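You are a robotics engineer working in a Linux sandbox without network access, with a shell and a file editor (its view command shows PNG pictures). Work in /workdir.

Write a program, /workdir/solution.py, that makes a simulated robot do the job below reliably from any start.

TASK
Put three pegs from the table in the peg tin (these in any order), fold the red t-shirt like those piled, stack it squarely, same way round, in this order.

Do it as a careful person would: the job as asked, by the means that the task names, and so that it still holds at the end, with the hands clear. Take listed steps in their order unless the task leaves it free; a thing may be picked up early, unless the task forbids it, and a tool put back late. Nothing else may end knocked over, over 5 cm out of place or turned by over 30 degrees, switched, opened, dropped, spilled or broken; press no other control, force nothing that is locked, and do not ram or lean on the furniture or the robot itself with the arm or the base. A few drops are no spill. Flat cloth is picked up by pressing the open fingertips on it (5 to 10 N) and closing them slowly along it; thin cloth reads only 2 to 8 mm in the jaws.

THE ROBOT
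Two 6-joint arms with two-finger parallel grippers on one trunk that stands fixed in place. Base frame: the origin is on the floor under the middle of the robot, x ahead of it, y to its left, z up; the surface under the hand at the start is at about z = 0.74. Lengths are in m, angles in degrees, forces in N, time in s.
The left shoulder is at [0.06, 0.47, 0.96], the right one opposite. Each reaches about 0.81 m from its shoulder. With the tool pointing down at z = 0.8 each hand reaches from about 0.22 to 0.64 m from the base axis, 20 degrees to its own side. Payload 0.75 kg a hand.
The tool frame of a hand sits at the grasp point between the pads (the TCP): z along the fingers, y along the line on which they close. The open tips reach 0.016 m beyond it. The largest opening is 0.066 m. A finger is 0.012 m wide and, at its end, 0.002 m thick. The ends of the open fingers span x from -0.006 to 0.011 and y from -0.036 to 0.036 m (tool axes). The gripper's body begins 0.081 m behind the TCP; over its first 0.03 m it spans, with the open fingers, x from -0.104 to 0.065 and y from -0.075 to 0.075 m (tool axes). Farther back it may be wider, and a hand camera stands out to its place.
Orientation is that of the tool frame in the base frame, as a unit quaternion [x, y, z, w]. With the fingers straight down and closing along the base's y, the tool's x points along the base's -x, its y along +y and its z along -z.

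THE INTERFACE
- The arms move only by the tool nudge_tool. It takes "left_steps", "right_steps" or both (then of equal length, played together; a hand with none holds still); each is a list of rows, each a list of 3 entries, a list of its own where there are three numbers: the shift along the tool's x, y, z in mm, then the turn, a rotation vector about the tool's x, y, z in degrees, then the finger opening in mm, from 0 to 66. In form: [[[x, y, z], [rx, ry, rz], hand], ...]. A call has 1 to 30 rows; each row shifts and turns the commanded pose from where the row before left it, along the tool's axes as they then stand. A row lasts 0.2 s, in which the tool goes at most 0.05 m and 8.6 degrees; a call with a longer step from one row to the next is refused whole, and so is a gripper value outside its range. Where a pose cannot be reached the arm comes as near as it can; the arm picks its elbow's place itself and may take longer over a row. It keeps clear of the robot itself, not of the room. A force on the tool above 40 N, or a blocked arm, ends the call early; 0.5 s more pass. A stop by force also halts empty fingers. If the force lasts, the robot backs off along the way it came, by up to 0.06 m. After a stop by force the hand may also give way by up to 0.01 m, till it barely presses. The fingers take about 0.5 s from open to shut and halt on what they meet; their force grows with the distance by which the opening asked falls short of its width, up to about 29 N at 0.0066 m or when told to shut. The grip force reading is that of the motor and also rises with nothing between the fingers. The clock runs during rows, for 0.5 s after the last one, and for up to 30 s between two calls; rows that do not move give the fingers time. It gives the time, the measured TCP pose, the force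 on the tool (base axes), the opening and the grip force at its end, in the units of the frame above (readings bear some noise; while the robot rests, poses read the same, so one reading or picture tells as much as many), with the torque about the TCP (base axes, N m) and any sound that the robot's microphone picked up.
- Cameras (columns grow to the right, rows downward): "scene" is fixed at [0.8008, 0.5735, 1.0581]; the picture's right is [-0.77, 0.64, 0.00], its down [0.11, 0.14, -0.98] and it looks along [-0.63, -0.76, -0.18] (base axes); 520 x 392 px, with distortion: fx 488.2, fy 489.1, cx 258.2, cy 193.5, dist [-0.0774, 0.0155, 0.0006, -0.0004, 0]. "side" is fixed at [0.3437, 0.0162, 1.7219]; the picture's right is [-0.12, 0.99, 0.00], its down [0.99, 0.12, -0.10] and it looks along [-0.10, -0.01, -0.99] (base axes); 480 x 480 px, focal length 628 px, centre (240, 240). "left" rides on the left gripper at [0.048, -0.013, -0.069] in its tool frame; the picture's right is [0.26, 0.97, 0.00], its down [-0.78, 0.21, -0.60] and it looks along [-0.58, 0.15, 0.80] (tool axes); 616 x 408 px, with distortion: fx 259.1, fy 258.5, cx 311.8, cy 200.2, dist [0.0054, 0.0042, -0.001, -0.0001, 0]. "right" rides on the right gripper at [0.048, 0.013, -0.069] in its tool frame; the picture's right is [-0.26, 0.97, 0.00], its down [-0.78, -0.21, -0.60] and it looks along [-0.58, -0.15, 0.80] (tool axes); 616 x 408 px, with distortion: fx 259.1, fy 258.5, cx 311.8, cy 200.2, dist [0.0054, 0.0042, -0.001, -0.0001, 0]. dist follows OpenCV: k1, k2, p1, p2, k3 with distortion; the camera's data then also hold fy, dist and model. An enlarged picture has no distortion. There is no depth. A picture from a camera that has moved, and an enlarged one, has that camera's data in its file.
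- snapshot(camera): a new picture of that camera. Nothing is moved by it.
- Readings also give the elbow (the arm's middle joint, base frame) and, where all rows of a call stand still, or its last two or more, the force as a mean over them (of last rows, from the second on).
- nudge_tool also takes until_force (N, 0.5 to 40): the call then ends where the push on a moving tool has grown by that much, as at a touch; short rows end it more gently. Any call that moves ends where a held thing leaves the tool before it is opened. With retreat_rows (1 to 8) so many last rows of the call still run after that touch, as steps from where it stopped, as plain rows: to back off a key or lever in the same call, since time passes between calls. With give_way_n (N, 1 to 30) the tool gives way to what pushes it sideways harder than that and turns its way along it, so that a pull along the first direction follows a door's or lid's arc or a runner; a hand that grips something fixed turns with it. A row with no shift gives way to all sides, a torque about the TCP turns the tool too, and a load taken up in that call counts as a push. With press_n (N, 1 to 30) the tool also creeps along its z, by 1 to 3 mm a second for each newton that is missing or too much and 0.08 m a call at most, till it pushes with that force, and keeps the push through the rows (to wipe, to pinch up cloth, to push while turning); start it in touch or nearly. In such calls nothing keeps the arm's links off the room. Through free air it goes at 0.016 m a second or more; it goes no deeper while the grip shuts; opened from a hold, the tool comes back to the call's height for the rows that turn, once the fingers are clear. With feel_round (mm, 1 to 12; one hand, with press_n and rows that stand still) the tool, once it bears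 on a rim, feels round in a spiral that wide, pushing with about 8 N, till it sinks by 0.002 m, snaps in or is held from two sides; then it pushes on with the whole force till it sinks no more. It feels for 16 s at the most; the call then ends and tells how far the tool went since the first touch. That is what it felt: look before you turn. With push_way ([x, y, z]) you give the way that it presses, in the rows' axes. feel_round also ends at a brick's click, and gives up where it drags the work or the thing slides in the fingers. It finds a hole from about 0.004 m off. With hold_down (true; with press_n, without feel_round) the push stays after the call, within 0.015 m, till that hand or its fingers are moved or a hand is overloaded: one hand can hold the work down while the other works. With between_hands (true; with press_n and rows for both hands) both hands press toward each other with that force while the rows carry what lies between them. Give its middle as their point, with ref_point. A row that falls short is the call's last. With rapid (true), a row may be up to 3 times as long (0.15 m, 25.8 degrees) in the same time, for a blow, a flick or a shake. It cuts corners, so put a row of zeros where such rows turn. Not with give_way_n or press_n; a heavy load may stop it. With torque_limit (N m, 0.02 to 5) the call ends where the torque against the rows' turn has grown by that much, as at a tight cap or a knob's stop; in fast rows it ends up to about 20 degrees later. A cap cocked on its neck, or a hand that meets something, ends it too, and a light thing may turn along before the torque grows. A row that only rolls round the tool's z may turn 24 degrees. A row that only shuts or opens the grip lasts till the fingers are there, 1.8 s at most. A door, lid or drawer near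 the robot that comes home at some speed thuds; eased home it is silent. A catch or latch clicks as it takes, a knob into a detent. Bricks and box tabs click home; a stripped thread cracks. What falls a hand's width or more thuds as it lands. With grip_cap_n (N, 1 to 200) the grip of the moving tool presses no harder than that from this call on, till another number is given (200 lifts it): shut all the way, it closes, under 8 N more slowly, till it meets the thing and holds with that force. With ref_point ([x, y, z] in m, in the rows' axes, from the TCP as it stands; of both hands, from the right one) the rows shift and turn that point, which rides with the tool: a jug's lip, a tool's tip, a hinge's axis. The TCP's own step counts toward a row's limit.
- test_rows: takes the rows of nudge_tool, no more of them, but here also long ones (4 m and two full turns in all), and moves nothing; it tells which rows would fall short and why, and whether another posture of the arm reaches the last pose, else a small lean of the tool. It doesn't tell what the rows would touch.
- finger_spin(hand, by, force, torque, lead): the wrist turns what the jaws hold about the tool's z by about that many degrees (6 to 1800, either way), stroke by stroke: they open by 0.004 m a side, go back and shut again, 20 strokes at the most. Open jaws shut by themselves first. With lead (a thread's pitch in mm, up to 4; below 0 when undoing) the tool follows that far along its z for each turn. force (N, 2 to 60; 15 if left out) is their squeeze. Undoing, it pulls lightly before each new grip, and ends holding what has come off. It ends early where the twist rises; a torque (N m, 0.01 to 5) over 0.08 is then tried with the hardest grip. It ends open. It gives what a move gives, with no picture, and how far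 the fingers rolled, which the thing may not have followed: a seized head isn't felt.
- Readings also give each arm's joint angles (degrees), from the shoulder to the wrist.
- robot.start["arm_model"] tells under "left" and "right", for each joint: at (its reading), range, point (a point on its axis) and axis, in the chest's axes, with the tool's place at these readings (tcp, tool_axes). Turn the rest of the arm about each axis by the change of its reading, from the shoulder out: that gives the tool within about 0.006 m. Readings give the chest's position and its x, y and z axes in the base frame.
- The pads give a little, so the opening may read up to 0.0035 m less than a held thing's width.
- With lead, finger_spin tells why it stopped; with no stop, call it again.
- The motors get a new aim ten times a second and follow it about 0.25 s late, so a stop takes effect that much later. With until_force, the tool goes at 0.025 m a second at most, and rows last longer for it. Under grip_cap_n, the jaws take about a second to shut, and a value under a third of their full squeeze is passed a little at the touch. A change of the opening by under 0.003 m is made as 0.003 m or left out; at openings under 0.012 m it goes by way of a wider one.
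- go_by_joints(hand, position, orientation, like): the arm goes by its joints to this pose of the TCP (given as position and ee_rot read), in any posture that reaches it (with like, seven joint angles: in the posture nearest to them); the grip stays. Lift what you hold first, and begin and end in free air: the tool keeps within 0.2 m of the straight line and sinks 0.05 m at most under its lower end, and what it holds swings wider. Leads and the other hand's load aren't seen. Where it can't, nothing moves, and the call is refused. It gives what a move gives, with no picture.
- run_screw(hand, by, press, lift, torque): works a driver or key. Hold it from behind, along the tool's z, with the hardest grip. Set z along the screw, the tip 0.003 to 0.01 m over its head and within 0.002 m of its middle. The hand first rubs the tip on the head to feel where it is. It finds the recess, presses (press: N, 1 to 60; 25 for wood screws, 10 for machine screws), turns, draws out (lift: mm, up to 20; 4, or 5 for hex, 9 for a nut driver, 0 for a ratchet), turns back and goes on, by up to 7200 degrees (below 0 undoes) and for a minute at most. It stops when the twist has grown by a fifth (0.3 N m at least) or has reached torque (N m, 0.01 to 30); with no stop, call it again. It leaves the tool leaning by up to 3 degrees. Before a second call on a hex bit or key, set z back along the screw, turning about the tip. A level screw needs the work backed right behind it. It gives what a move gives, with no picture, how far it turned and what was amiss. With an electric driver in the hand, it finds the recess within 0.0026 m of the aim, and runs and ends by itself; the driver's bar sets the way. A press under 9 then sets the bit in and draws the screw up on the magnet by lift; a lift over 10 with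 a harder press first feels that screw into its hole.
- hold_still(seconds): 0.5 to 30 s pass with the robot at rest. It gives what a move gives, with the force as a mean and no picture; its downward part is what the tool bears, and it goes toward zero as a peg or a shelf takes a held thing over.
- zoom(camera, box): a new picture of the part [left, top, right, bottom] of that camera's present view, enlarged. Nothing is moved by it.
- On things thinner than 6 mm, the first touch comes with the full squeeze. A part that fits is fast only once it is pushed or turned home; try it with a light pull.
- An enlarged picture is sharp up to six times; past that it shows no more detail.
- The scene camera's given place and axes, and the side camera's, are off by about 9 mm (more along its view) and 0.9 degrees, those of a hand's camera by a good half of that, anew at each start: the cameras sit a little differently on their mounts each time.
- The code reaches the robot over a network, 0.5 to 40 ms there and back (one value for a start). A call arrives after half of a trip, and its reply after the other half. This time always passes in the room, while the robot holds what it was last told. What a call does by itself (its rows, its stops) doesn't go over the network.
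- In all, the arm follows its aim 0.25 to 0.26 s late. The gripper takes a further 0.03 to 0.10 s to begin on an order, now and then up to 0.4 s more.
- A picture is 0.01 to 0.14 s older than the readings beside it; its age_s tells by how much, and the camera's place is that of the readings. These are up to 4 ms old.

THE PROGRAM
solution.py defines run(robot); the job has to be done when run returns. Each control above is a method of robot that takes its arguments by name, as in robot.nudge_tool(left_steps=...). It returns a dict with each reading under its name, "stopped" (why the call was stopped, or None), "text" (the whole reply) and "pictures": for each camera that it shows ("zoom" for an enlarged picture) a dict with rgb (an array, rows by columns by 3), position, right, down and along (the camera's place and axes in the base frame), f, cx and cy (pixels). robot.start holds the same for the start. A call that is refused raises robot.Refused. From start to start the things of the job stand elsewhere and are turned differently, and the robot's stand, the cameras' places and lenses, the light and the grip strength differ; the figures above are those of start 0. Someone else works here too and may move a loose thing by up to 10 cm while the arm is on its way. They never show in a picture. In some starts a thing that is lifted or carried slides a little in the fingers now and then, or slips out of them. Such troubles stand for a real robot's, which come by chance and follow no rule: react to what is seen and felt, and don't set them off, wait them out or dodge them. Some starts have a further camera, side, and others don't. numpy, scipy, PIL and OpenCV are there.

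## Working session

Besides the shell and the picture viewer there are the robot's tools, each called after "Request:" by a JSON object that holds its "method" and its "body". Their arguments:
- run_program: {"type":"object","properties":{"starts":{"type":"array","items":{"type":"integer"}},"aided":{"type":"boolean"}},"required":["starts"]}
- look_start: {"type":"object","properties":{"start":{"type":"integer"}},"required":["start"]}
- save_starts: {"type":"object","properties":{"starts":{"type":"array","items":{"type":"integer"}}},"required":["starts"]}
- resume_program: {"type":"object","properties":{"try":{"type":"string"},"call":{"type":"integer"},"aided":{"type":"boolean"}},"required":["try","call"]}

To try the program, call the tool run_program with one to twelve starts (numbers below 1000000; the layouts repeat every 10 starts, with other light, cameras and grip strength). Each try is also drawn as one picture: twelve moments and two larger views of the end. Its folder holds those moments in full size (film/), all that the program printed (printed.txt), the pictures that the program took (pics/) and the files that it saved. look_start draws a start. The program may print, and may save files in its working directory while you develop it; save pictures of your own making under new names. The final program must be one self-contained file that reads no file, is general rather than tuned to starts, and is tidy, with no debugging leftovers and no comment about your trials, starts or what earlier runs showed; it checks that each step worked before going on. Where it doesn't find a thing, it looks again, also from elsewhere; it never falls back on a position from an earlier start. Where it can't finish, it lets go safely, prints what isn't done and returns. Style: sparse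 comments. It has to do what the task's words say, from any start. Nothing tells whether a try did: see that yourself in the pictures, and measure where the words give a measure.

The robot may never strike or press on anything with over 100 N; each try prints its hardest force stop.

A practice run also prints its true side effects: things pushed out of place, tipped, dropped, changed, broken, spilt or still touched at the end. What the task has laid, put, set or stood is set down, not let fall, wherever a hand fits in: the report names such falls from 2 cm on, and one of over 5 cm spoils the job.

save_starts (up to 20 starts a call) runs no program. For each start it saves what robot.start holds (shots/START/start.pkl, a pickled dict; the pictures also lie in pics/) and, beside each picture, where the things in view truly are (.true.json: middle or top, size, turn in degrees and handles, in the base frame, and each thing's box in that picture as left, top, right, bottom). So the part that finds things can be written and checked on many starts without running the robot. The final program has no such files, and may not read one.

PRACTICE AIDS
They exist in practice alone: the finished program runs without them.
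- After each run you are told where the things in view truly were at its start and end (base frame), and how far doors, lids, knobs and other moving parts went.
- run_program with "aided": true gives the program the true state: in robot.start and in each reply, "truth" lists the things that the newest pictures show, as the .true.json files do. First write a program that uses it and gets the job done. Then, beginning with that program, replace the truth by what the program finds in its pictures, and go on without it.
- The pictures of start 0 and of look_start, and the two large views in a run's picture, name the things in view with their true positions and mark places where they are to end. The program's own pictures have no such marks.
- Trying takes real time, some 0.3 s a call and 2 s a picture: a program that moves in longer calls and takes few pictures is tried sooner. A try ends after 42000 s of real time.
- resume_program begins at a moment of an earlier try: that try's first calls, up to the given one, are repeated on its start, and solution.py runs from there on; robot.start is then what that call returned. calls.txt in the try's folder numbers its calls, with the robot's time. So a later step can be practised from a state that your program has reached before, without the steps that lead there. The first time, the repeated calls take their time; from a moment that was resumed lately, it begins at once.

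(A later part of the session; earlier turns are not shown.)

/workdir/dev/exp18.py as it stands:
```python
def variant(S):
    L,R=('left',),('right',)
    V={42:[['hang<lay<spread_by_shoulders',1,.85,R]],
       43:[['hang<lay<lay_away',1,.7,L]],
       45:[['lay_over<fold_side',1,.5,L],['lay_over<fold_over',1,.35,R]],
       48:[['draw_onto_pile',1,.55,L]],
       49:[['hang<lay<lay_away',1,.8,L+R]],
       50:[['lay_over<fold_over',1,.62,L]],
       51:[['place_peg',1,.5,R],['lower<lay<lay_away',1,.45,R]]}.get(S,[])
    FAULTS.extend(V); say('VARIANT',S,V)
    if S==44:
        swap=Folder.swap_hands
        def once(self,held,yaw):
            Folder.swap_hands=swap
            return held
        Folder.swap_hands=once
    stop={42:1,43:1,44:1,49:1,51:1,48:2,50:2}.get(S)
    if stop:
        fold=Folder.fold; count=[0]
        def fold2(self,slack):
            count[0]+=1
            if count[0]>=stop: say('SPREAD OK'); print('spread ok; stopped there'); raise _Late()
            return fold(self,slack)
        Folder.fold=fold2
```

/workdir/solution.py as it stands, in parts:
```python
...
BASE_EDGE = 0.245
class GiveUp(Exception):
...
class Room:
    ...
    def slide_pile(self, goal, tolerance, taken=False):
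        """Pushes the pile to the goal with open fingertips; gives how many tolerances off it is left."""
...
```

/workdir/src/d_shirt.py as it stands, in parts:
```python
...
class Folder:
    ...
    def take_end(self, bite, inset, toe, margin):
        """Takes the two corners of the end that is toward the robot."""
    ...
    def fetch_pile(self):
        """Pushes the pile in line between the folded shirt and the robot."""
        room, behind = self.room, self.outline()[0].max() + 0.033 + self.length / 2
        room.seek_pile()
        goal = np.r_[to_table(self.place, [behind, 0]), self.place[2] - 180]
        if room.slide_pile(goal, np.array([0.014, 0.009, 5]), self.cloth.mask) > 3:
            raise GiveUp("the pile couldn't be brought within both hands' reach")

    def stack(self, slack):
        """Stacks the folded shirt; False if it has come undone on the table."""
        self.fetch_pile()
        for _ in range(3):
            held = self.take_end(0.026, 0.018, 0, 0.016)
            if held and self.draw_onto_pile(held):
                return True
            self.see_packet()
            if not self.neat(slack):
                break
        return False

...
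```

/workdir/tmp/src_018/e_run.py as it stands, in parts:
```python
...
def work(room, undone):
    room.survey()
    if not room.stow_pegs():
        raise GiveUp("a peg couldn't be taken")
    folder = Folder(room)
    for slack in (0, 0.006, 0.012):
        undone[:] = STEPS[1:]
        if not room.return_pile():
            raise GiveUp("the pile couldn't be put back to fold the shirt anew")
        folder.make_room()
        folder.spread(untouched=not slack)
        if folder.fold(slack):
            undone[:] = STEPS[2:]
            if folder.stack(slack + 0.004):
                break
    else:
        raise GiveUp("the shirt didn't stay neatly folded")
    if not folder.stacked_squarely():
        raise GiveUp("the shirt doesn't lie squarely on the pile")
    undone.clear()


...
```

```bash
cd /workdir && python - <<'E'
s=open('src/d_shirt.py').read()
for a,b in (('''        """Pushes the pile in line between the folded shirt and the robot."""''','''        """Pushes the pile in line between the folded shirt and the robot; False if it doesn't get there."""'''),
('''        if room.slide_pile(goal, np.array([0.014, 0.009, 5]), self.cloth.mask) > 3:
            raise GiveUp("the pile couldn't be brought within both hands' reach")
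''','''        return goal[0] > BASE_EDGE + 0.045 and room.slide_pile(goal, np.array([0.014, 0.009, 5]), self.cloth.mask) < 3
'''),
('''        """Stacks the folded shirt; False if it has come undone on the table."""
        self.fetch_pile()
        for _ in range(3):
            held = self.take_end(0.026, 0.018, 0, 0.016)
''','''        """Stacks the folded shirt; False if it is still on the table and has to be folded anew."""
        if not self.fetch_pile():
            return False
        for _ in range(3):
            held = self.take_end(0.026, 0.018, 0, 0.016)
''')):
    assert a in s,a; s=s.replace(a,b)
open('src/d_shirt.py','w').write(s)
s=open('src/e_run.py').read()
s=s.replace("the shirt didn't stay neatly folded","the shirt couldn't be brought onto the pile neatly folded")
open('src/e_run.py','w').write(s)
E
bash dev/build.sh dev/exp18.py && rm -rf tmp/src_018 && cp -r src tmp/src_018 && cp solution.py tmp/solution_018.py && timeout 300 python dev/fake.py 40 2>&1 | cut -c1-250
```

```text
Done.
40 sim 346.9 real 54 cloth [-0.113 -0.093] [0.113 0.093] pegs in 3
```

Request:
{"method": "run_program", "body": {"starts": [40,41,42,43,44,45,46,47,48,49,50,51], "aided": true}}

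```text
start 40: the program ran to its end; ended at 394 s after 345 calls; force stops 0; side effects: none; picture: runs/019_start40/film.png
truly, at the start (base frame, m): peg middle [0.299, -0.151, 0.748], turned 75.0 degrees; peg tin top [0.486, -0.113, 0.744], turned 148.0 degrees; peg middle [0.39, -0.256, 0.748], turned -13.0 degrees; peg middle [0.368, -0.158, 0.748], turned -94.0 degrees; red t-shirt middle [0.431, 0.148, 0.773], its own corners (two of the hem, then the upper outer ends) [[0.406, 0.057, 0.742], [0.33, 0.216, 0.745], [0.404, 0.212, 0.741], [0.44, 0.129, 0.741]], the middle of its top edge [0.426, 0.215, 0.742], 18% lying open; peg jaw middle [0.379, -0.153, 0.748], turned to -0.0 degrees (shut 0.0, open 17.0); peg jaw middle [0.387, -0.245, 0.748], turned to -0.0 degrees (shut 0.0, open 17.0); peg jaw middle [0.288, -0.153, 0.748], turned to -0.0 degrees (shut 0.0, open 17.0); peg tin middle [0.486, -0.113, 0.76], turned 148.0 degrees; folded yellow t-shirt middle [0.38, -0.444, 0.771], turned -89.0 degrees; folded blue t-shirt middle [0.38, -0.453, 0.75], turned -92.0 degrees
truly, at the end (base frame, m): peg middle [0.504, -0.102, 0.752], turned 138.0 degrees; peg tin top [0.488, -0.116, 0.744], turned 148.0 degrees; peg middle [0.471, -0.13, 0.752], turned -47.0 degrees; peg middle [0.489, -0.099, 0.77], turned -44.0 degrees; red t-shirt middle [0.377, -0.444, 0.795], its own corners (two of the hem, then the upper outer ends) [[0.436, -0.422, 0.789], [0.43, -0.434, 0.796], [0.392, -0.487, 0.796], [0.392, -0.369, 0.793]], the middle of its top edge [0.495, -0.444, 0.783], 28% lying open; peg jaw middle [0.475, -0.119, 0.752], turned to -0.0 degrees (shut 0.0, open 17.0); peg jaw middle [0.491, -0.091, 0.762], turned to -0.0 degrees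 (shut 0.0, open 17.0); peg tin middle [0.488, -0.116, 0.76], turned 148.0 degrees; peg jaw middle [0.501, -0.113, 0.752], turned to -0.0 degrees (shut 0.0, open 17.0); folded yellow t-shirt middle [0.389, -0.44, 0.771], turned -89.0 degrees; folded blue t-shirt middle [0.391, -0.441, 0.75], turned -91.0 degrees
truly, parts that move: peg jaw turns from 0 (shut) to 17 (open) degrees: -0 at the start, -0 to -0 on the way, -0 at the end; peg jaw turns from 0 (shut) to 17 (open) degrees: -0 at the start, -0 to -0 on the way, -0 at the end; peg jaw turns from 0 (shut) to 17 (open) degrees: -0 at the start, -0 to -0 on the way, -0 at the end; peg jaw turns from 0 (shut) to 17 (open) degrees: -0 at the start, -0 to -0 on the way, -0 at the end; peg jaw turns from 0 (shut) to 17 (open) degrees: -0 at the start, -0 to -0 on the way, -0 at the end; peg jaw turns from 0 (shut) to 17 (open) degrees: -0 at the start, -0 to -0 on the way, -0 at the end; peg jaw turns from 0 (shut) to 17 (open) degrees: -0 at the start, -0 to -0 on the way, -0 at the end; peg jaw turns from 0 (shut) to 17 (open) degrees: -0 at the start, -0 to -0 on the way, -0 at the end
Done.

start 41: the program ran to its end; ended at 433 s after 375 calls; force stops 0; side effects: none; picture: runs/019_start41/film.png
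truly, at the start (base frame, m): peg middle [0.227, -0.165, 0.748], turned -128.0 degrees; peg tin top [0.693, -0.176, 0.744], turned -46.0 degrees; peg middle [0.265, -0.265, 0.748], turned 54.0 degrees; peg middle [0.33, -0.16, 0.748], turned 71.0 degrees; red t-shirt middle [0.376, 0.122, 0.773], its own corners (two of the hem, then the upper outer ends) [[0.3, 0.064, 0.742], [0.337, 0.237, 0.745], [0.393, 0.188, 0.741], [0.371, 0.101, 0.741]], the middle of its top edge [0.413, 0.178, 0.742], 18% lying open; peg jaw middle [0.254, -0.263, 0.748], turned to -0.0 degrees (shut 0.0, open 17.0); peg jaw middle [0.319, -0.162, 0.748], turned to -0.0 degrees (shut 0.0, open 17.0); folded yellow t-shirt middle [0.427, -0.459, 0.771], turned -95.0 degrees; peg jaw middle [0.238, -0.168, 0.748], turned to -0.0 degrees (shut 0.0, open 17.0); folded blue t-shirt middle [0.425, -0.472, 0.75], turned -97.0 degrees; peg tin middle [0.693, -0.176, 0.76], turned -46.0 degrees
truly, at the end (base frame, m): peg middle [0.686, -0.163, 0.752], turned 16.0 degrees; peg tin top [0.696, -0.185, 0.744], turned -46.0 degrees; peg middle [0.725, -0.204, 0.747], turned 4.0 degrees; peg middle [0.692, -0.174, 0.752], turned -162.0 degrees; red t-shirt middle [0.413, -0.457, 0.796], its own corners (two of the hem, then the upper outer ends) [[0.467, -0.434, 0.789], [0.46, -0.466, 0.799], [0.404, -0.527, 0.797], [0.411, -0.445, 0.786]], the middle of its top edge [0.534, -0.462, 0.783], 26% lying open; folded yellow t-shirt middle [0.422, -0.455, 0.771], turned -94.0 degrees; folded blue t-shirt middle [0.428, -0.459, 0.75], turned -97.0 degrees
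truly, parts that move: peg jaw turns from 0 (shut) to 17 (open) degrees: -0 at the start, -0 to -0 on the way, -0 at the end; peg jaw turns from 0 (shut) to 17 (open) degrees: -0 at the start, -0 to -0 on the way, -0 at the end; peg jaw turns from 0 (shut) to 17 (open) degrees: -0 at the start, -0 to -0 on the way, -0 at the end; peg jaw turns from 0 (shut) to 17 (open) degrees: -0 at the start, -0 to -0 on the way, -0 at the end; peg jaw turns from 0 (shut) to 17 (open) degrees: -0 at the start, -0 to -0 on the way, -0 at the end; peg jaw turns from 0 (shut) to 17 (open) degrees: -0 at the start, -0 to -0 on the way, -0 at the end; peg jaw turns from 0 (shut) to 17 (open) degrees: -0 at the start, -0 to -0 on the way, -0 at the end; peg jaw turns from 0 (shut) to 17 (open) degrees: -0 at the start, -0 to -0 on the way, -0 at the end
Done.

start 42: the program ran to its end; ended at 409 s after 345 calls; force stops 0; side effects: peg tin was pushed out of place; picture: runs/019_start42/film.png
truly, at the start (base frame, m): peg middle [0.258, -0.195, 0.748], turned -74.0 degrees; peg tin top [0.666, -0.174, 0.744], turned -2.0 degrees; peg middle [0.321, -0.187, 0.748], turned -62.0 degrees; peg middle [0.326, -0.266, 0.748], turned -165.0 degrees; red t-shirt middle [0.389, 0.129, 0.773], its own corners (two of the hem, then the upper outer ends) [[0.326, 0.058, 0.742], [0.329, 0.235, 0.745], [0.393, 0.198, 0.741], [0.389, 0.108, 0.741]], the middle of its top edge [0.415, 0.191, 0.742], 18% lying open; peg jaw middle [0.334, -0.275, 0.748], turned to -0.0 degrees (shut 0.0, open 17.0); peg jaw middle [0.327, -0.177, 0.748], turned to -0.0 degrees (shut 0.0, open 17.0); peg jaw middle [0.267, -0.187, 0.748], turned to -0.0 degrees (shut 0.0, open 17.0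); folded yellow t-shirt middle [0.374, -0.487, 0.771], turned -63.0 degrees; folded blue t-shirt middle [0.377, -0.499, 0.75], turned -66.0 degrees
truly, at the end (base frame, m): peg middle [0.662, -0.32, 0.752], turned -164.0 degrees; peg tin top [0.674, -0.313, 0.744], turned -1.0 degrees; peg middle [0.657, -0.292, 0.752], turned -165.0 degrees; peg middle [0.681, -0.313, 0.768], turned -164.0 degrees; red t-shirt middle [0.413, -0.004, 0.744], its own corners (two of the hem, then the upper outer ends) [[0.632, 0.154, 0.742], [0.641, -0.149, 0.747], [0.323, -0.21, 0.741], [0.311, 0.166, 0.741]], the middle of its top edge [0.212, -0.007, 0.742], 94% lying open; folded yellow t-shirt middle [0.374, -0.487, 0.771], turned -63.0 degrees; peg jaw middle [0.665, -0.301, 0.752], turned to -0.0 degrees (shut 0.0, open 17.0); folded blue t-shirt middle [0.377, -0.499, 0.75], turned -66.0 degrees
truly, parts that move: peg jaw turns from 0 (shut) to 17 (open) degrees: -0 at the start, -0 to -0 on the way, -0 at the end; peg jaw turns from 0 (shut) to 17 (open) degrees: -0 at the start, -0 to -0 on the way, -0 at the end; peg jaw turns from 0 (shut) to 17 (open) degrees: -0 at the start, -0 to -0 on the way, -0 at the end; peg jaw turns from 0 (shut) to 17 (open) degrees: -0 at the start, -0 to -0 on the way, -0 at the end; peg jaw turns from 0 (shut) to 17 (open) degrees: -0 at the start, -0 to -0 on the way, -0 at the end; peg jaw turns from 0 (shut) to 17 (open) degrees: -0 at the start, -0 to -0 on the way, -0 at the end; peg jaw turns from 0 (shut) to 17 (open) degrees: -0 at the start, -0 to -0 on the way, -0 at the end; peg jaw turns from 0 (shut) to 17 (open) degrees: -0 at the start, -0 to -0 on the way, -0 at the end
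spread ok; stopped there

start 43: the program ran to its end; ended at 275 s after 235 calls; force stops 0; side effects: peg tin was pushed out of place; picture: runs/019_start43/film.png
truly, at the start (base frame, m): peg middle [0.31, -0.234, 0.748], turned 17.0 degrees; peg tin top [0.441, -0.056, 0.744], turned -111.0 degrees; peg middle [0.259, -0.169, 0.748], turned -142.0 degrees; peg middle [0.325, -0.15, 0.748], turned -87.0 degrees; red t-shirt middle [0.429, 0.186, 0.773], its own corners (two of the hem, then the upper outer ends) [[0.35, 0.134, 0.742], [0.398, 0.304, 0.745], [0.451, 0.251, 0.741], [0.423, 0.165, 0.741]], the middle of its top edge [0.47, 0.239, 0.742], 18% lying open; peg tin middle [0.441, -0.056, 0.76], turned -111.0 degrees; peg jaw middle [0.269, -0.174, 0.748], turned to -0.0 degrees (shut 0.0, open 17.0); peg jaw middle [0.302, -0.225, 0.748], turned to -0.0 degrees (shut 0.0, open 17.0); peg jaw middle [0.335, -0.144, 0.748], turned to -0.0 degrees (shut 0.0, open 17.0); folded yellow t-shirt middle [0.42, -0.393, 0.771], turned -95.0 degrees; folded blue t-shirt middle [0.418, -0.406, 0.75], turned -98.0 degrees
truly, at the end (base frame, m): peg middle [0.66, -0.322, 0.752], turned -100.0 degrees; peg tin top [0.65, -0.329, 0.744], turned -109.0 degrees; peg middle [0.629, -0.33, 0.752], turned -93.0 degrees; peg middle [0.666, -0.337, 0.768], turned 83.0 degrees; red t-shirt middle [0.415, 0.009, 0.744], its own corners (two of the hem, then the upper outer ends) [[0.641, 0.156, 0.748], [0.642, -0.136, 0.749], [0.342, -0.156, 0.741], [0.276, 0.178, 0.756]], the middle of its top edge [0.216, 0.004, 0.742], 94% lying open; folded yellow t-shirt middle [0.42, -0.393, 0.771], turned -95.0 degrees; folded blue t-shirt middle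 [0.418, -0.406, 0.75], turned -98.0 degrees; peg jaw middle [0.639, -0.325, 0.752], turned to -0.0 degrees (shut 0.0, open 17.0); peg jaw middle [0.656, -0.341, 0.768], turned to -0.0 degrees (shut 0.0, open 17.0); peg tin middle [0.65, -0.329, 0.76], turned -109.0 degrees
truly, parts that move: peg jaw turns from 0 (shut) to 17 (open) degrees: -0 at the start, -0 to -0 on the way, -0 at the end; peg jaw turns from 0 (shut) to 17 (open) degrees: -0 at the start, -0 to -0 on the way, -0 at the end; peg jaw turns from 0 (shut) to 17 (open) degrees: -0 at the start, -0 to -0 on the way, -0 at the end; peg jaw turns from 0 (shut) to 17 (open) degrees: -0 at the start, -0 to -0 on the way, -0 at the end; peg jaw turns from 0 (shut) to 17 (open) degrees: -0 at the start, -0 to -0 on the way, -0 at the end; peg jaw turns from 0 (shut) to 17 (open) degrees: -0 at the start, -0 to -0 on the way, -0 at the end; peg jaw turns from 0 (shut) to 17 (open) degrees: -0 at the start, -0 to -0 on the way, -0 at the end; peg jaw turns from 0 (shut) to 17 (open) degrees: -0 at the start, -0 to -0 on the way, -0 at the end
spread ok; stopped there

start 44: the program ran to its end; ended at 431 s after 369 calls; force stops 0; side effects: peg tin was pushed out of place; picture: runs/019_start44/film.png
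truly, at the start (base frame, m): peg middle [0.351, -0.191, 0.748], turned -176.0 degrees; peg tin top [0.724, -0.215, 0.744], turned -2.0 degrees; peg middle [0.332, -0.124, 0.748], turned -69.0 degrees; peg middle [0.277, -0.194, 0.748], turned -89.0 degrees; red t-shirt middle [0.451, 0.157, 0.773], its own corners (two of the hem, then the upper outer ends) [[0.434, 0.064, 0.742], [0.344, 0.216, 0.745], [0.419, 0.218, 0.741], [0.462, 0.138, 0.741]], the middle of its top edge [0.44, 0.223, 0.742], 18% lying open; folded yellow t-shirt middle [0.49, -0.375, 0.771], turned -103.0 degrees; folded blue t-shirt middle [0.486, -0.385, 0.75], turned -106.0 degrees; peg jaw middle [0.357, -0.201, 0.748], turned to -0.0 degrees (shut 0.0, open 17.0); peg jaw middle [0.287, -0.189, 0.748], turned to -0.0 degrees (shut 0.0, open 17.0); peg jaw middle [0.34, -0.116, 0.748], turned to -0.0 degrees (shut 0.0, open 17.0); peg tin middle [0.724, -0.215, 0.76], turned -2.0 degrees
truly, at the end (base frame, m): peg middle [0.711, -0.283, 0.752], turned -165.0 degrees; peg tin top [0.727, -0.31, 0.744], turned -2.0 degrees; peg middle [0.711, -0.323, 0.752], turned 174.0 degrees; peg middle [0.74, -0.308, 0.747], turned -179.0 degrees; red t-shirt middle [0.441, 0.013, 0.744], its own corners (two of the hem, then the upper outer ends) [[0.66, 0.174, 0.745], [0.672, -0.127, 0.748], [0.361, -0.183, 0.741], [0.362, 0.175, 0.741]], the middle of its top edge [0.243, 0.008, 0.742], 95% lying open; folded yellow t-shirt middle [0.49, -0.375, 0.771], turned -103.0 degrees; folded blue t-shirt middle [0.486, -0.385, 0.75], turned -106.0 degrees
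truly, parts that move: peg jaw turns from 0 (shut) to 17 (open) degrees: -0 at the start, -0 to -0 on the way, -0 at the end; peg jaw turns from 0 (shut) to 17 (open) degrees: -0 at the start, -0 to -0 on the way, -0 at the end; peg jaw turns from 0 (shut) to 17 (open) degrees: -0 at the start, -0 to -0 on the way, -0 at the end; peg jaw turns from 0 (shut) to 17 (open) degrees: -0 at the start, -0 to -0 on the way, -0 at the end; peg jaw turns from 0 (shut) to 17 (open) degrees: -0 at the start, -0 to -0 on the way, -0 at the end; peg jaw turns from 0 (shut) to 17 (open) degrees: -0 at the start, -0 to -0 on the way, -0 at the end; peg jaw turns from 0 (shut) to 17 (open) degrees: -0 at the start, -0 to -0 on the way, -0 at the end; peg jaw turns from 0 (shut) to 17 (open) degrees: -0 at the start, -0 to -0 on the way, -0 at the end
spread ok; stopped there

start 45: the program ran to its end; ended at 518 s after 444 calls; force stops 0; side effects: none; picture: runs/019_start45/film.png
truly, at the start (base frame, m): peg middle [0.357, -0.278, 0.748], turned 179.0 degrees; peg tin top [0.433, -0.059, 0.744], turned -5.0 degrees; peg middle [0.34, -0.179, 0.748], turned -92.0 degrees; peg middle [0.278, -0.142, 0.748], turned 158.0 degrees; red t-shirt middle [0.414, 0.184, 0.773], its own corners (two of the hem, then the upper outer ends) [[0.339, 0.125, 0.742], [0.373, 0.299, 0.745], [0.43, 0.251, 0.741], [0.41, 0.163, 0.741]], the middle of its top edge [0.45, 0.241, 0.742], 19% lying open; peg tin middle [0.433, -0.059, 0.76], turned -5.0 degrees; peg jaw middle [0.362, -0.288, 0.748], turned to -0.0 degrees (shut 0.0, open 17.0); peg jaw middle [0.351, -0.174, 0.748], turned to -0.0 degrees (shut 0.0, open 17.0); peg jaw middle [0.279, -0.154, 0.748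], turned to -0.0 degrees (shut 0.0, open 17.0); folded yellow t-shirt middle [0.403, -0.425, 0.771], turned -77.0 degrees; folded blue t-shirt middle [0.405, -0.428, 0.75], turned -79.0 degrees
truly, at the end (base frame, m): peg middle [0.442, -0.072, 0.752], turned -170.0 degrees; peg tin top [0.436, -0.064, 0.744], turned -5.0 degrees; peg middle [0.428, -0.04, 0.752], turned -163.0 degrees; peg middle [0.427, -0.069, 0.762], turned -168.0 degrees; red t-shirt middle [0.391, -0.43, 0.794], its own corners (two of the hem, then the upper outer ends) [[0.428, -0.413, 0.787], [0.411, -0.43, 0.791], [0.427, -0.433, 0.802], [0.395, -0.396, 0.797]], the middle of its top edge [0.526, -0.416, 0.77], 33% lying open; peg jaw middle [0.433, -0.078, 0.765], turned to -0.0 degrees (shut 0.0, open 17.0); peg jaw middle [0.449, -0.082, 0.752], turned to -0.0 degrees (shut 0.0, open 17.0); peg tin middle [0.436, -0.064, 0.76], turned -5.0 degrees; peg jaw middle [0.436, -0.048, 0.752], turned to -0.0 degrees (shut 0.0, open 17.0); folded yellow t-shirt middle [0.401, -0.423, 0.771], turned -81.0 degrees; folded blue t-shirt middle [0.404, -0.418, 0.75], turned -83.0 degrees
truly, parts that move: peg jaw turns from 0 (shut) to 17 (open) degrees: -0 at the start, -0 to -0 on the way, -0 at the end; peg jaw turns from 0 (shut) to 17 (open) degrees: -0 at the start, -0 to -0 on the way, -0 at the end; peg jaw turns from 0 (shut) to 17 (open) degrees: -0 at the start, -0 to -0 on the way, -0 at the end; peg jaw turns from 0 (shut) to 17 (open) degrees: 0 at the start, 0 to 0 on the way, 0 at the end; peg jaw turns from 0 (shut) to 17 (open) degrees: 0.1 at the start, 0.1 to 0.1 on the way, 0.1 at the end; peg jaw turns from 0 (shut) to 17 (open) degrees: 0.1 at the start, 0.1 to 0.1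 on the way, 0.1 at the end; peg jaw turns from 0 (shut) to 17 (open) degrees: 0.1 at the start, 0.1 to 0.1 on the way, 0.1 at the end; peg jaw turns from 0 (shut) to 17 (open) degrees: -0 at the start, -0 to -0 on the way, -0 at the end
Done.

start 46: the program ran to its end; ended at 205 s after 266 calls; force stops 0; side effects: none; picture: runs/019_start46/film.png
truly, at the start (base frame, m): peg middle [0.325, -0.361, 0.748], turned -162.0 degrees; peg tin top [0.614, -0.096, 0.744], turned 93.0 degrees; peg middle [0.327, -0.242, 0.748], turned 58.0 degrees; peg middle [0.391, -0.249, 0.748], turned -69.0 degrees; red t-shirt middle [0.356, 0.101, 0.773], its own corners (two of the hem, then the upper outer ends) [[0.311, 0.018, 0.742], [0.274, 0.191, 0.745], [0.345, 0.169, 0.741], [0.361, 0.08, 0.741]], the middle of its top edge [0.368, 0.168, 0.742], 18% lying open; peg jaw middle [0.333, -0.37, 0.748], turned to -0.0 degrees (shut 0.0, open 17.0); peg jaw middle [0.399, -0.241, 0.748], turned to -0.0 degrees (shut 0.0, open 17.0); peg jaw middle [0.315, -0.241, 0.748], turned to -0.0 degrees (shut 0.0, open 17.0); folded yellow t-shirt middle [0.462, -0.544, 0.771], turned -81.0 degrees; folded blue t-shirt middle [0.464, -0.547, 0.75], turned -84.0 degrees; peg tin middle [0.614, -0.096, 0.76], turned 93.0 degrees
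truly, at the end (base frame, m): peg middle [0.611, -0.113, 0.752], turned -132.0 degrees; peg tin top [0.614, -0.096, 0.744], turned 93.0 degrees; peg middle [0.626, -0.072, 0.752], turned 46.0 degrees; peg middle [0.325, -0.361, 0.748], turned -162.0 degrees; red t-shirt middle [0.356, 0.101, 0.773], its own corners (two of the hem, then the upper outer ends) [[0.311, 0.018, 0.742], [0.274, 0.191, 0.745], [0.345, 0.169, 0.741], [0.361, 0.08, 0.741]], the middle of its top edge [0.368, 0.168, 0.742], 18% lying open; peg jaw middle [0.333, -0.37, 0.748], turned to -0.0 degrees (shut 0.0, open 17.0)
truly, parts that move: peg jaw turns from 0 (shut) to 17 (open) degrees: -0 at the start, -0 to -0 on the way, -0 at the end; peg jaw turns from 0 (shut) to 17 (open) degrees: -0 at the start, -0 to -0 on the way, -0 at the end; peg jaw turns from 0 (shut) to 17 (open) degrees: -0 at the start, -0 to -0 on the way, -0 at the end; peg jaw turns from 0 (shut) to 17 (open) degrees: -0 at the start, -0 to -0 on the way, -0 at the end; peg jaw turns from 0 (shut) to 17 (open) degrees: -0 at the start, -0 to -0 on the way, -0 at the end; peg jaw turns from 0 (shut) to 17 (open) degrees: -0 at the start, -0 to -0 on the way, -0 at the end; peg jaw turns from 0 (shut) to 17 (open) degrees: -0 at the start, -0 to -0 on the way, -0 at the end; peg jaw turns from 0 (shut) to 17 (open) degrees: -0 at the start, -0 to -0 on the way, -0 at the end
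Stopped: a peg couldn't be taken.
Not done: pegs in the tin, shirt folded, shirt stacked.

start 47: the program ran to its end; ended at 386 s after 342 calls; force stops 0; side effects: none; picture: runs/019_start47/film.png
truly, at the start (base frame, m): peg middle [0.293, -0.2, 0.748], turned 14.0 degrees; peg tin top [0.431, -0.156, 0.744], turned -21.0 degrees; peg middle [0.236, -0.09, 0.748], turned -97.0 degrees; peg middle [0.222, -0.21, 0.748], turned 102.0 degrees; red t-shirt middle [0.294, 0.139, 0.773], its own corners (two of the hem, then the upper outer ends) [[0.265, 0.049, 0.742], [0.198, 0.213, 0.745], [0.272, 0.204, 0.741], [0.303, 0.119, 0.741]], the middle of its top edge [0.294, 0.206, 0.742], 18% lying open; peg tin middle [0.431, -0.156, 0.76], turned -21.0 degrees; folded yellow t-shirt middle [0.37, -0.382, 0.771], turned -79.0 degrees; folded blue t-shirt middle [0.372, -0.384, 0.75], turned -82.0 degrees; peg jaw middle [0.286, -0.191, 0.748], turned to -0.0 degrees (shut 0.0, open 17.0); peg jaw middle [0.246, -0.086, 0.748], turned to -0.0 degrees (shut 0.0, open 17.0); peg jaw middle [0.213, -0.217, 0.748], turned to -0.0 degrees (shut 0.0, open 17.0)
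truly, at the end (base frame, m): peg middle [0.454, -0.15, 0.752], turned -40.0 degrees; peg tin top [0.436, -0.158, 0.744], turned -22.0 degrees; peg middle [0.421, -0.167, 0.752], turned 142.0 degrees; peg middle [0.429, -0.149, 0.747], turned -42.0 degrees; red t-shirt middle [0.36, -0.398, 0.797], its own corners (two of the hem, then the upper outer ends) [[0.408, -0.381, 0.789], [0.411, -0.411, 0.794], [0.372, -0.426, 0.8], [0.396, -0.441, 0.799]], the middle of its top edge [0.473, -0.377, 0.788], 26% lying open; peg jaw middle [0.419, -0.178, 0.752], turned to -0.0 degrees (shut 0.0, open 17.0); peg jaw middle [0.425, -0.145, 0.757], turned to -0.0 degrees (shut 0.0, open 17.0); peg tin middle [0.436, -0.158, 0.76], turned -22.0 degrees; peg jaw middle [0.456, -0.139, 0.752], turned to -0.0 degrees (shut 0.0, open 17.0); folded yellow t-shirt middle [0.375, -0.393, 0.771], turned -84.0 degrees; folded blue t-shirt middle [0.377, -0.364, 0.75], turned -82.0 degrees
truly, parts that move: peg jaw turns from 0 (shut) to 17 (open) degrees: -0 at the start, -0 to -0 on the way, -0 at the end; peg jaw turns from 0 (shut) to 17 (open) degrees: -0 at the start, -0 to -0 on the way, -0 at the end; peg jaw turns from 0 (shut) to 17 (open) degrees: -0 at the start, -0 to -0 on the way, -0 at the end; peg jaw turns from 0 (shut) to 17 (open) degrees: -0 at the start, -0 to -0 on the way, -0 at the end; peg jaw turns from 0 (shut) to 17 (open) degrees: -0 at the start, -0 to -0 on the way, -0 at the end; peg jaw turns from 0 (shut) to 17 (open) degrees: -0 at the start, -0 to -0 on the way, -0 at the end; peg jaw turns from 0 (shut) to 17 (open) degrees: -0 at the start, -0 to -0 on the way, -0 at the end; peg jaw turns from 0 (shut) to 17 (open) degrees: -0 at the start,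 -0 to -0 on the way, -0 at the end
Done.

start 48: the program ran to its end; ended at 412 s after 370 calls; force stops 0; side effects: none; picture: runs/019_start48/film.png
truly, at the start (base frame, m): peg middle [0.274, -0.14, 0.748], turned -104.0 degrees; peg tin top [0.469, -0.159, 0.744], turned -123.0 degrees; peg middle [0.351, -0.148, 0.748], turned -81.0 degrees; peg middle [0.321, -0.228, 0.748], turned 4.0 degrees; red t-shirt middle [0.431, 0.138, 0.773], its own corners (two of the hem, then the upper outer ends) [[0.382, 0.057, 0.742], [0.354, 0.231, 0.745], [0.424, 0.206, 0.741], [0.435, 0.117, 0.741]], the middle of its top edge [0.446, 0.204, 0.742], 18% lying open; folded yellow t-shirt middle [0.466, -0.4, 0.771], turned -72.0 degrees; peg jaw middle [0.315, -0.218, 0.748], turned to -0.0 degrees (shut 0.0, open 17.0); folded blue t-shirt middle [0.468, -0.405, 0.75], turned -74.0 degrees; peg tin middle [0.469, -0.159, 0.76], turned -123.0 degrees; peg jaw middle [0.36, -0.141, 0.748], turned to -0.0 degrees (shut 0.0, open 17.0); peg jaw middle [0.285, -0.138, 0.748], turned to -0.0 degrees (shut 0.0, open 17.0)
truly, at the end (base frame, m): peg middle [0.488, -0.159, 0.752], turned -112.0 degrees; peg tin top [0.475, -0.16, 0.744], turned -123.0 degrees; peg middle [0.464, -0.155, 0.752], turned 74.0 degrees; peg middle [0.476, -0.166, 0.763], turned -120.0 degrees; red t-shirt middle [0.45, -0.405, 0.796], its own corners (two of the hem, then the upper outer ends) [[0.494, -0.371, 0.796], [0.504, -0.398, 0.79], [0.483, -0.411, 0.794], [0.463, -0.409, 0.794]], the middle of its top edge [0.564, -0.361, 0.782], 29% lying open; peg jaw middle [0.453, -0.157, 0.752], turned to -0.0 degrees (shut 0.0, open 17.0); peg jaw middle [0.488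, -0.167, 0.764], turned to -0.0 degrees (shut 0.0, open 17.0); peg tin middle [0.475, -0.16, 0.76], turned -123.0 degrees; peg jaw middle [0.499, -0.158, 0.752], turned to -0.0 degrees (shut 0.0, open 17.0); folded yellow t-shirt middle [0.453, -0.397, 0.771], turned -77.0 degrees; folded blue t-shirt middle [0.427, -0.402, 0.75], turned -78.0 degrees
truly, parts that move: peg jaw turns from 0 (shut) to 17 (open) degrees: -0 at the start, -0 to -0 on the way, -0 at the end; peg jaw turns from 0 (shut) to 17 (open) degrees: -0 at the start, -0 to -0 on the way, -0 at the end; peg jaw turns from 0 (shut) to 17 (open) degrees: -0 at the start, -0 to -0 on the way, -0 at the end; peg jaw turns from 0 (shut) to 17 (open) degrees: -0 at the start, -0 to -0 on the way, -0 at the end; peg jaw turns from 0 (shut) to 17 (open) degrees: -0 at the start, -0 to -0 on the way, -0 at the end; peg jaw turns from 0 (shut) to 17 (open) degrees: -0 at the start, -0 to -0 on the way, -0 at the end; peg jaw turns from 0 (shut) to 17 (open) degrees: -0 at the start, -0 to -0 on the way, -0 at the end; peg jaw turns from 0 (shut) to 17 (open) degrees: -0 at the start, -0 to -0 on the way, -0 at the end
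Done.

start 49: the program ran to its end; ended at 438 s after 390 calls; force stops 0; side effects: peg tin was pushed out of place; picture: runs/019_start49/film.png
truly, at the start (base frame, m): peg middle [0.327, -0.089, 0.748], turned -74.0 degrees; peg tin top [0.663, -0.11, 0.744], turned -9.0 degrees; peg middle [0.291, -0.192, 0.748], turned 178.0 degrees; peg middle [0.262, -0.116, 0.748], turned -90.0 degrees; red t-shirt middle [0.348, 0.241, 0.773], its own corners (two of the hem, then the upper outer ends) [[0.323, 0.15, 0.742], [0.247, 0.31, 0.745], [0.322, 0.305, 0.741], [0.357, 0.222, 0.741]], the middle of its top edge [0.344, 0.308, 0.742], 18% lying open; peg jaw middle [0.335, -0.081, 0.748], turned to -0.0 degrees (shut 0.0, open 17.0); peg jaw middle [0.296, -0.202, 0.748], turned to -0.0 degrees (shut 0.0, open 17.0); peg jaw middle [0.272, -0.111, 0.748], turned to -0.0 degrees (shut 0.0, open 17.0); folded yellow t-shirt middle [0.383, -0.341, 0.771], turned -74.0 degrees; folded blue t-shirt middle [0.385, -0.344, 0.75], turned -76.0 degrees; peg tin middle [0.663, -0.11, 0.76], turned -9.0 degrees
truly, at the end (base frame, m): peg middle [0.638, -0.315, 0.752], turned -143.0 degrees; peg tin top [0.662, -0.321, 0.744], turned -9.0 degrees; peg middle [0.666, -0.322, 0.752], turned -146.0 degrees; peg middle [0.638, -0.316, 0.768], turned -145.0 degrees; red t-shirt middle [0.444, 0.006, 0.745], its own corners (two of the hem, then the upper outer ends) [[0.655, 0.162, 0.742], [0.675, -0.12, 0.751], [0.381, -0.207, 0.742], [0.318, 0.225, 0.749]], the middle of its top edge [0.259, -0.015, 0.742], 93% lying open; folded yellow t-shirt middle [0.396, -0.383, 0.771], turned -75.0 degrees; folded blue t-shirt middle [0.398, -0.381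, 0.75], turned -76.0 degrees; peg jaw middle [0.649, -0.321, 0.768], turned to -0.0 degrees (shut 0.0, open 17.0); peg jaw middle [0.648, -0.321, 0.752], turned to -0.0 degrees (shut 0.0, open 17.0); peg tin middle [0.662, -0.321, 0.76], turned -9.0 degrees; peg jaw middle [0.676, -0.328, 0.752], turned to -0.0 degrees (shut 0.0, open 17.0)
truly, parts that move: peg jaw turns from 0 (shut) to 17 (open) degrees: -0 at the start, -0 to -0 on the way, -0 at the end; peg jaw turns from 0 (shut) to 17 (open) degrees: -0 at the start, -0 to -0 on the way, -0 at the end; peg jaw turns from 0 (shut) to 17 (open) degrees: -0 at the start, -0 to -0 on the way, -0 at the end; peg jaw turns from 0 (shut) to 17 (open) degrees: -0 at the start, -0 to -0 on the way, -0 at the end; peg jaw turns from 0 (shut) to 17 (open) degrees: -0 at the start, -0 to -0 on the way, -0 at the end; peg jaw turns from 0 (shut) to 17 (open) degrees: -0 at the start, -0 to -0 on the way, -0 at the end; peg jaw turns from 0 (shut) to 17 (open) degrees: -0 at the start, -0 to -0 on the way, -0 at the end; peg jaw turns from 0 (shut) to 17 (open) degrees: -0 at the start, -0 to -0 on the way, -0 at the end
spread ok; stopped there

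start 50: the program ran to its end; ended at 555 s after 516 calls; force stops 1, the hardest at 46 N; side effects: peg tin was pushed out of place; picture: runs/019_start50/film.png
truly, at the start (base frame, m): peg middle [0.299, -0.151, 0.748], turned 75.0 degrees; peg tin top [0.486, -0.113, 0.744], turned 148.0 degrees; peg middle [0.39, -0.256, 0.748], turned -13.0 degrees; peg middle [0.368, -0.158, 0.748], turned -94.0 degrees; red t-shirt middle [0.431, 0.148, 0.773], its own corners (two of the hem, then the upper outer ends) [[0.406, 0.057, 0.742], [0.33, 0.216, 0.745], [0.404, 0.212, 0.741], [0.44, 0.129, 0.741]], the middle of its top edge [0.426, 0.215, 0.742], 18% lying open; peg jaw middle [0.379, -0.153, 0.748], turned to -0.0 degrees (shut 0.0, open 17.0); peg jaw middle [0.387, -0.245, 0.748], turned to -0.0 degrees (shut 0.0, open 17.0); peg jaw middle [0.288, -0.153, 0.748], turned to -0.0 degrees (shut 0.0, open 17.0); peg tin middle [0.486, -0.113, 0.76], turned 148.0 degrees; folded yellow t-shirt middle [0.38, -0.444, 0.771], turned -89.0 degrees; folded blue t-shirt middle [0.38, -0.453, 0.75], turned -92.0 degrees
truly, at the end (base frame, m): peg middle [0.626, -0.328, 0.752], turned 135.0 degrees; peg tin top [0.609, -0.342, 0.744], turned 147.0 degrees; peg middle [0.593, -0.357, 0.752], turned -49.0 degrees; peg middle [0.608, -0.326, 0.768], turned -52.0 degrees; red t-shirt middle [0.45, 0.013, 0.744], its own corners (two of the hem, then the upper outer ends) [[0.684, 0.152, 0.757], [0.661, -0.148, 0.742], [0.33, -0.211, 0.741], [0.382, 0.174, 0.744]], the middle of its top edge [0.25, 0.029, 0.742], 96% lying open; folded yellow t-shirt middle [0.38, -0.444, 0.771], turned -89.0 degrees; peg jaw middle [0.613, -0.316,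 0.766], turned to -0.0 degrees (shut 0.0, open 17.0); folded blue t-shirt middle [0.38, -0.453, 0.75], turned -92.0 degrees; peg jaw middle [0.597, -0.346, 0.752], turned to -0.0 degrees (shut 0.0, open 17.0); peg tin middle [0.609, -0.342, 0.76], turned 147.0 degrees; peg jaw middle [0.622, -0.339, 0.752], turned to -0.0 degrees (shut 0.0, open 17.0)
truly, parts that move: peg jaw turns from 0 (shut) to 17 (open) degrees: -0 at the start, -0 to -0 on the way, -0 at the end; peg jaw turns from 0 (shut) to 17 (open) degrees: -0 at the start, -0 to -0 on the way, -0 at the end; peg jaw turns from 0 (shut) to 17 (open) degrees: -0 at the start, -0 to -0 on the way, -0 at the end; peg jaw turns from 0 (shut) to 17 (open) degrees: -0 at the start, -0 to -0 on the way, -0 at the end; peg jaw turns from 0 (shut) to 17 (open) degrees: -0 at the start, -0 to -0 on the way, -0 at the end; peg jaw turns from 0 (shut) to 17 (open) degrees: -0 at the start, -0 to -0 on the way, -0 at the end; peg jaw turns from 0 (shut) to 17 (open) degrees: -0 at the start, -0 to -0 on the way, -0 at the end; peg jaw turns from 0 (shut) to 17 (open) degrees: -0 at the start, -0 to -0 on the way, -0 at the end
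spread ok; stopped there

start 51: the program ran to its end; ended at 333 s after 289 calls; force stops 0; side effects: peg tin was pushed out of place; picture: runs/019_start51/film.png
truly, at the start (base frame, m): peg middle [0.227, -0.165, 0.748], turned -128.0 degrees; peg tin top [0.693, -0.176, 0.744], turned -46.0 degrees; peg middle [0.265, -0.265, 0.748], turned 54.0 degrees; peg middle [0.33, -0.16, 0.748], turned 71.0 degrees; red t-shirt middle [0.376, 0.122, 0.773], its own corners (two of the hem, then the upper outer ends) [[0.3, 0.064, 0.742], [0.337, 0.237, 0.745], [0.393, 0.188, 0.741], [0.371, 0.101, 0.741]], the middle of its top edge [0.413, 0.178, 0.742], 18% lying open; peg jaw middle [0.319, -0.162, 0.748], turned to -0.0 degrees (shut 0.0, open 17.0); peg jaw middle [0.254, -0.263, 0.748], turned to -0.0 degrees (shut 0.0, open 17.0); peg jaw middle [0.238, -0.168, 0.748], turned to -0.0 degrees (shut 0.0, open 17.0); folded yellow t-shirt middle [0.427, -0.459, 0.771], turned -95.0 degrees; folded blue t-shirt middle [0.425, -0.472, 0.75], turned -97.0 degrees; peg tin middle [0.693, -0.176, 0.76], turned -46.0 degrees
truly, at the end (base frame, m): peg middle [0.711, -0.338, 0.752], turned -166.0 degrees; peg tin top [0.7, -0.322, 0.744], turned -45.0 degrees; peg middle [0.679, -0.299, 0.747], turned 17.0 degrees; peg middle [0.712, -0.326, 0.752], turned 11.0 degrees; red t-shirt middle [0.423, 0.003, 0.747], its own corners (two of the hem, then the upper outer ends) [[0.649, 0.143, 0.752], [0.646, -0.14, 0.743], [0.355, -0.183, 0.741], [0.33, 0.174, 0.741]], the middle of its top edge [0.224, -0.01, 0.745], 87% lying open; folded yellow t-shirt middle [0.427, -0.459, 0.771], turned -95.0 degrees; folded blue t-shirt middle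 [0.425, -0.472, 0.75], turned -97.0 degrees; peg jaw middle [0.673, -0.301, 0.757], turned to -0.0 degrees (shut 0.0, open 17.0)
truly, parts that move: peg jaw turns from 0 (shut) to 17 (open) degrees: -0 at the start, -0 to -0 on the way, -0 at the end; peg jaw turns from 0 (shut) to 17 (open) degrees: -0 at the start, -0 to -0 on the way, -0 at the end; peg jaw turns from 0 (shut) to 17 (open) degrees: -0 at the start, -0 to -0 on the way, -0 at the end; peg jaw turns from 0 (shut) to 17 (open) degrees: -0 at the start, -0 to -0 on the way, -0 at the end; peg jaw turns from 0 (shut) to 17 (open) degrees: -0 at the start, -0 to -0 on the way, -0 at the end; peg jaw turns from 0 (shut) to 17 (open) degrees: -0 at the start, -0 to -0 on the way, -0 at the end; peg jaw turns from 0 (shut) to 17 (open) degrees: -0 at the start, -0 to -0 on the way, -0 at the end; peg jaw turns from 0 (shut) to 17 (open) degrees: -0 at the start, -0 to -0 on the way, -0 at the end
spread ok; stopped there
```

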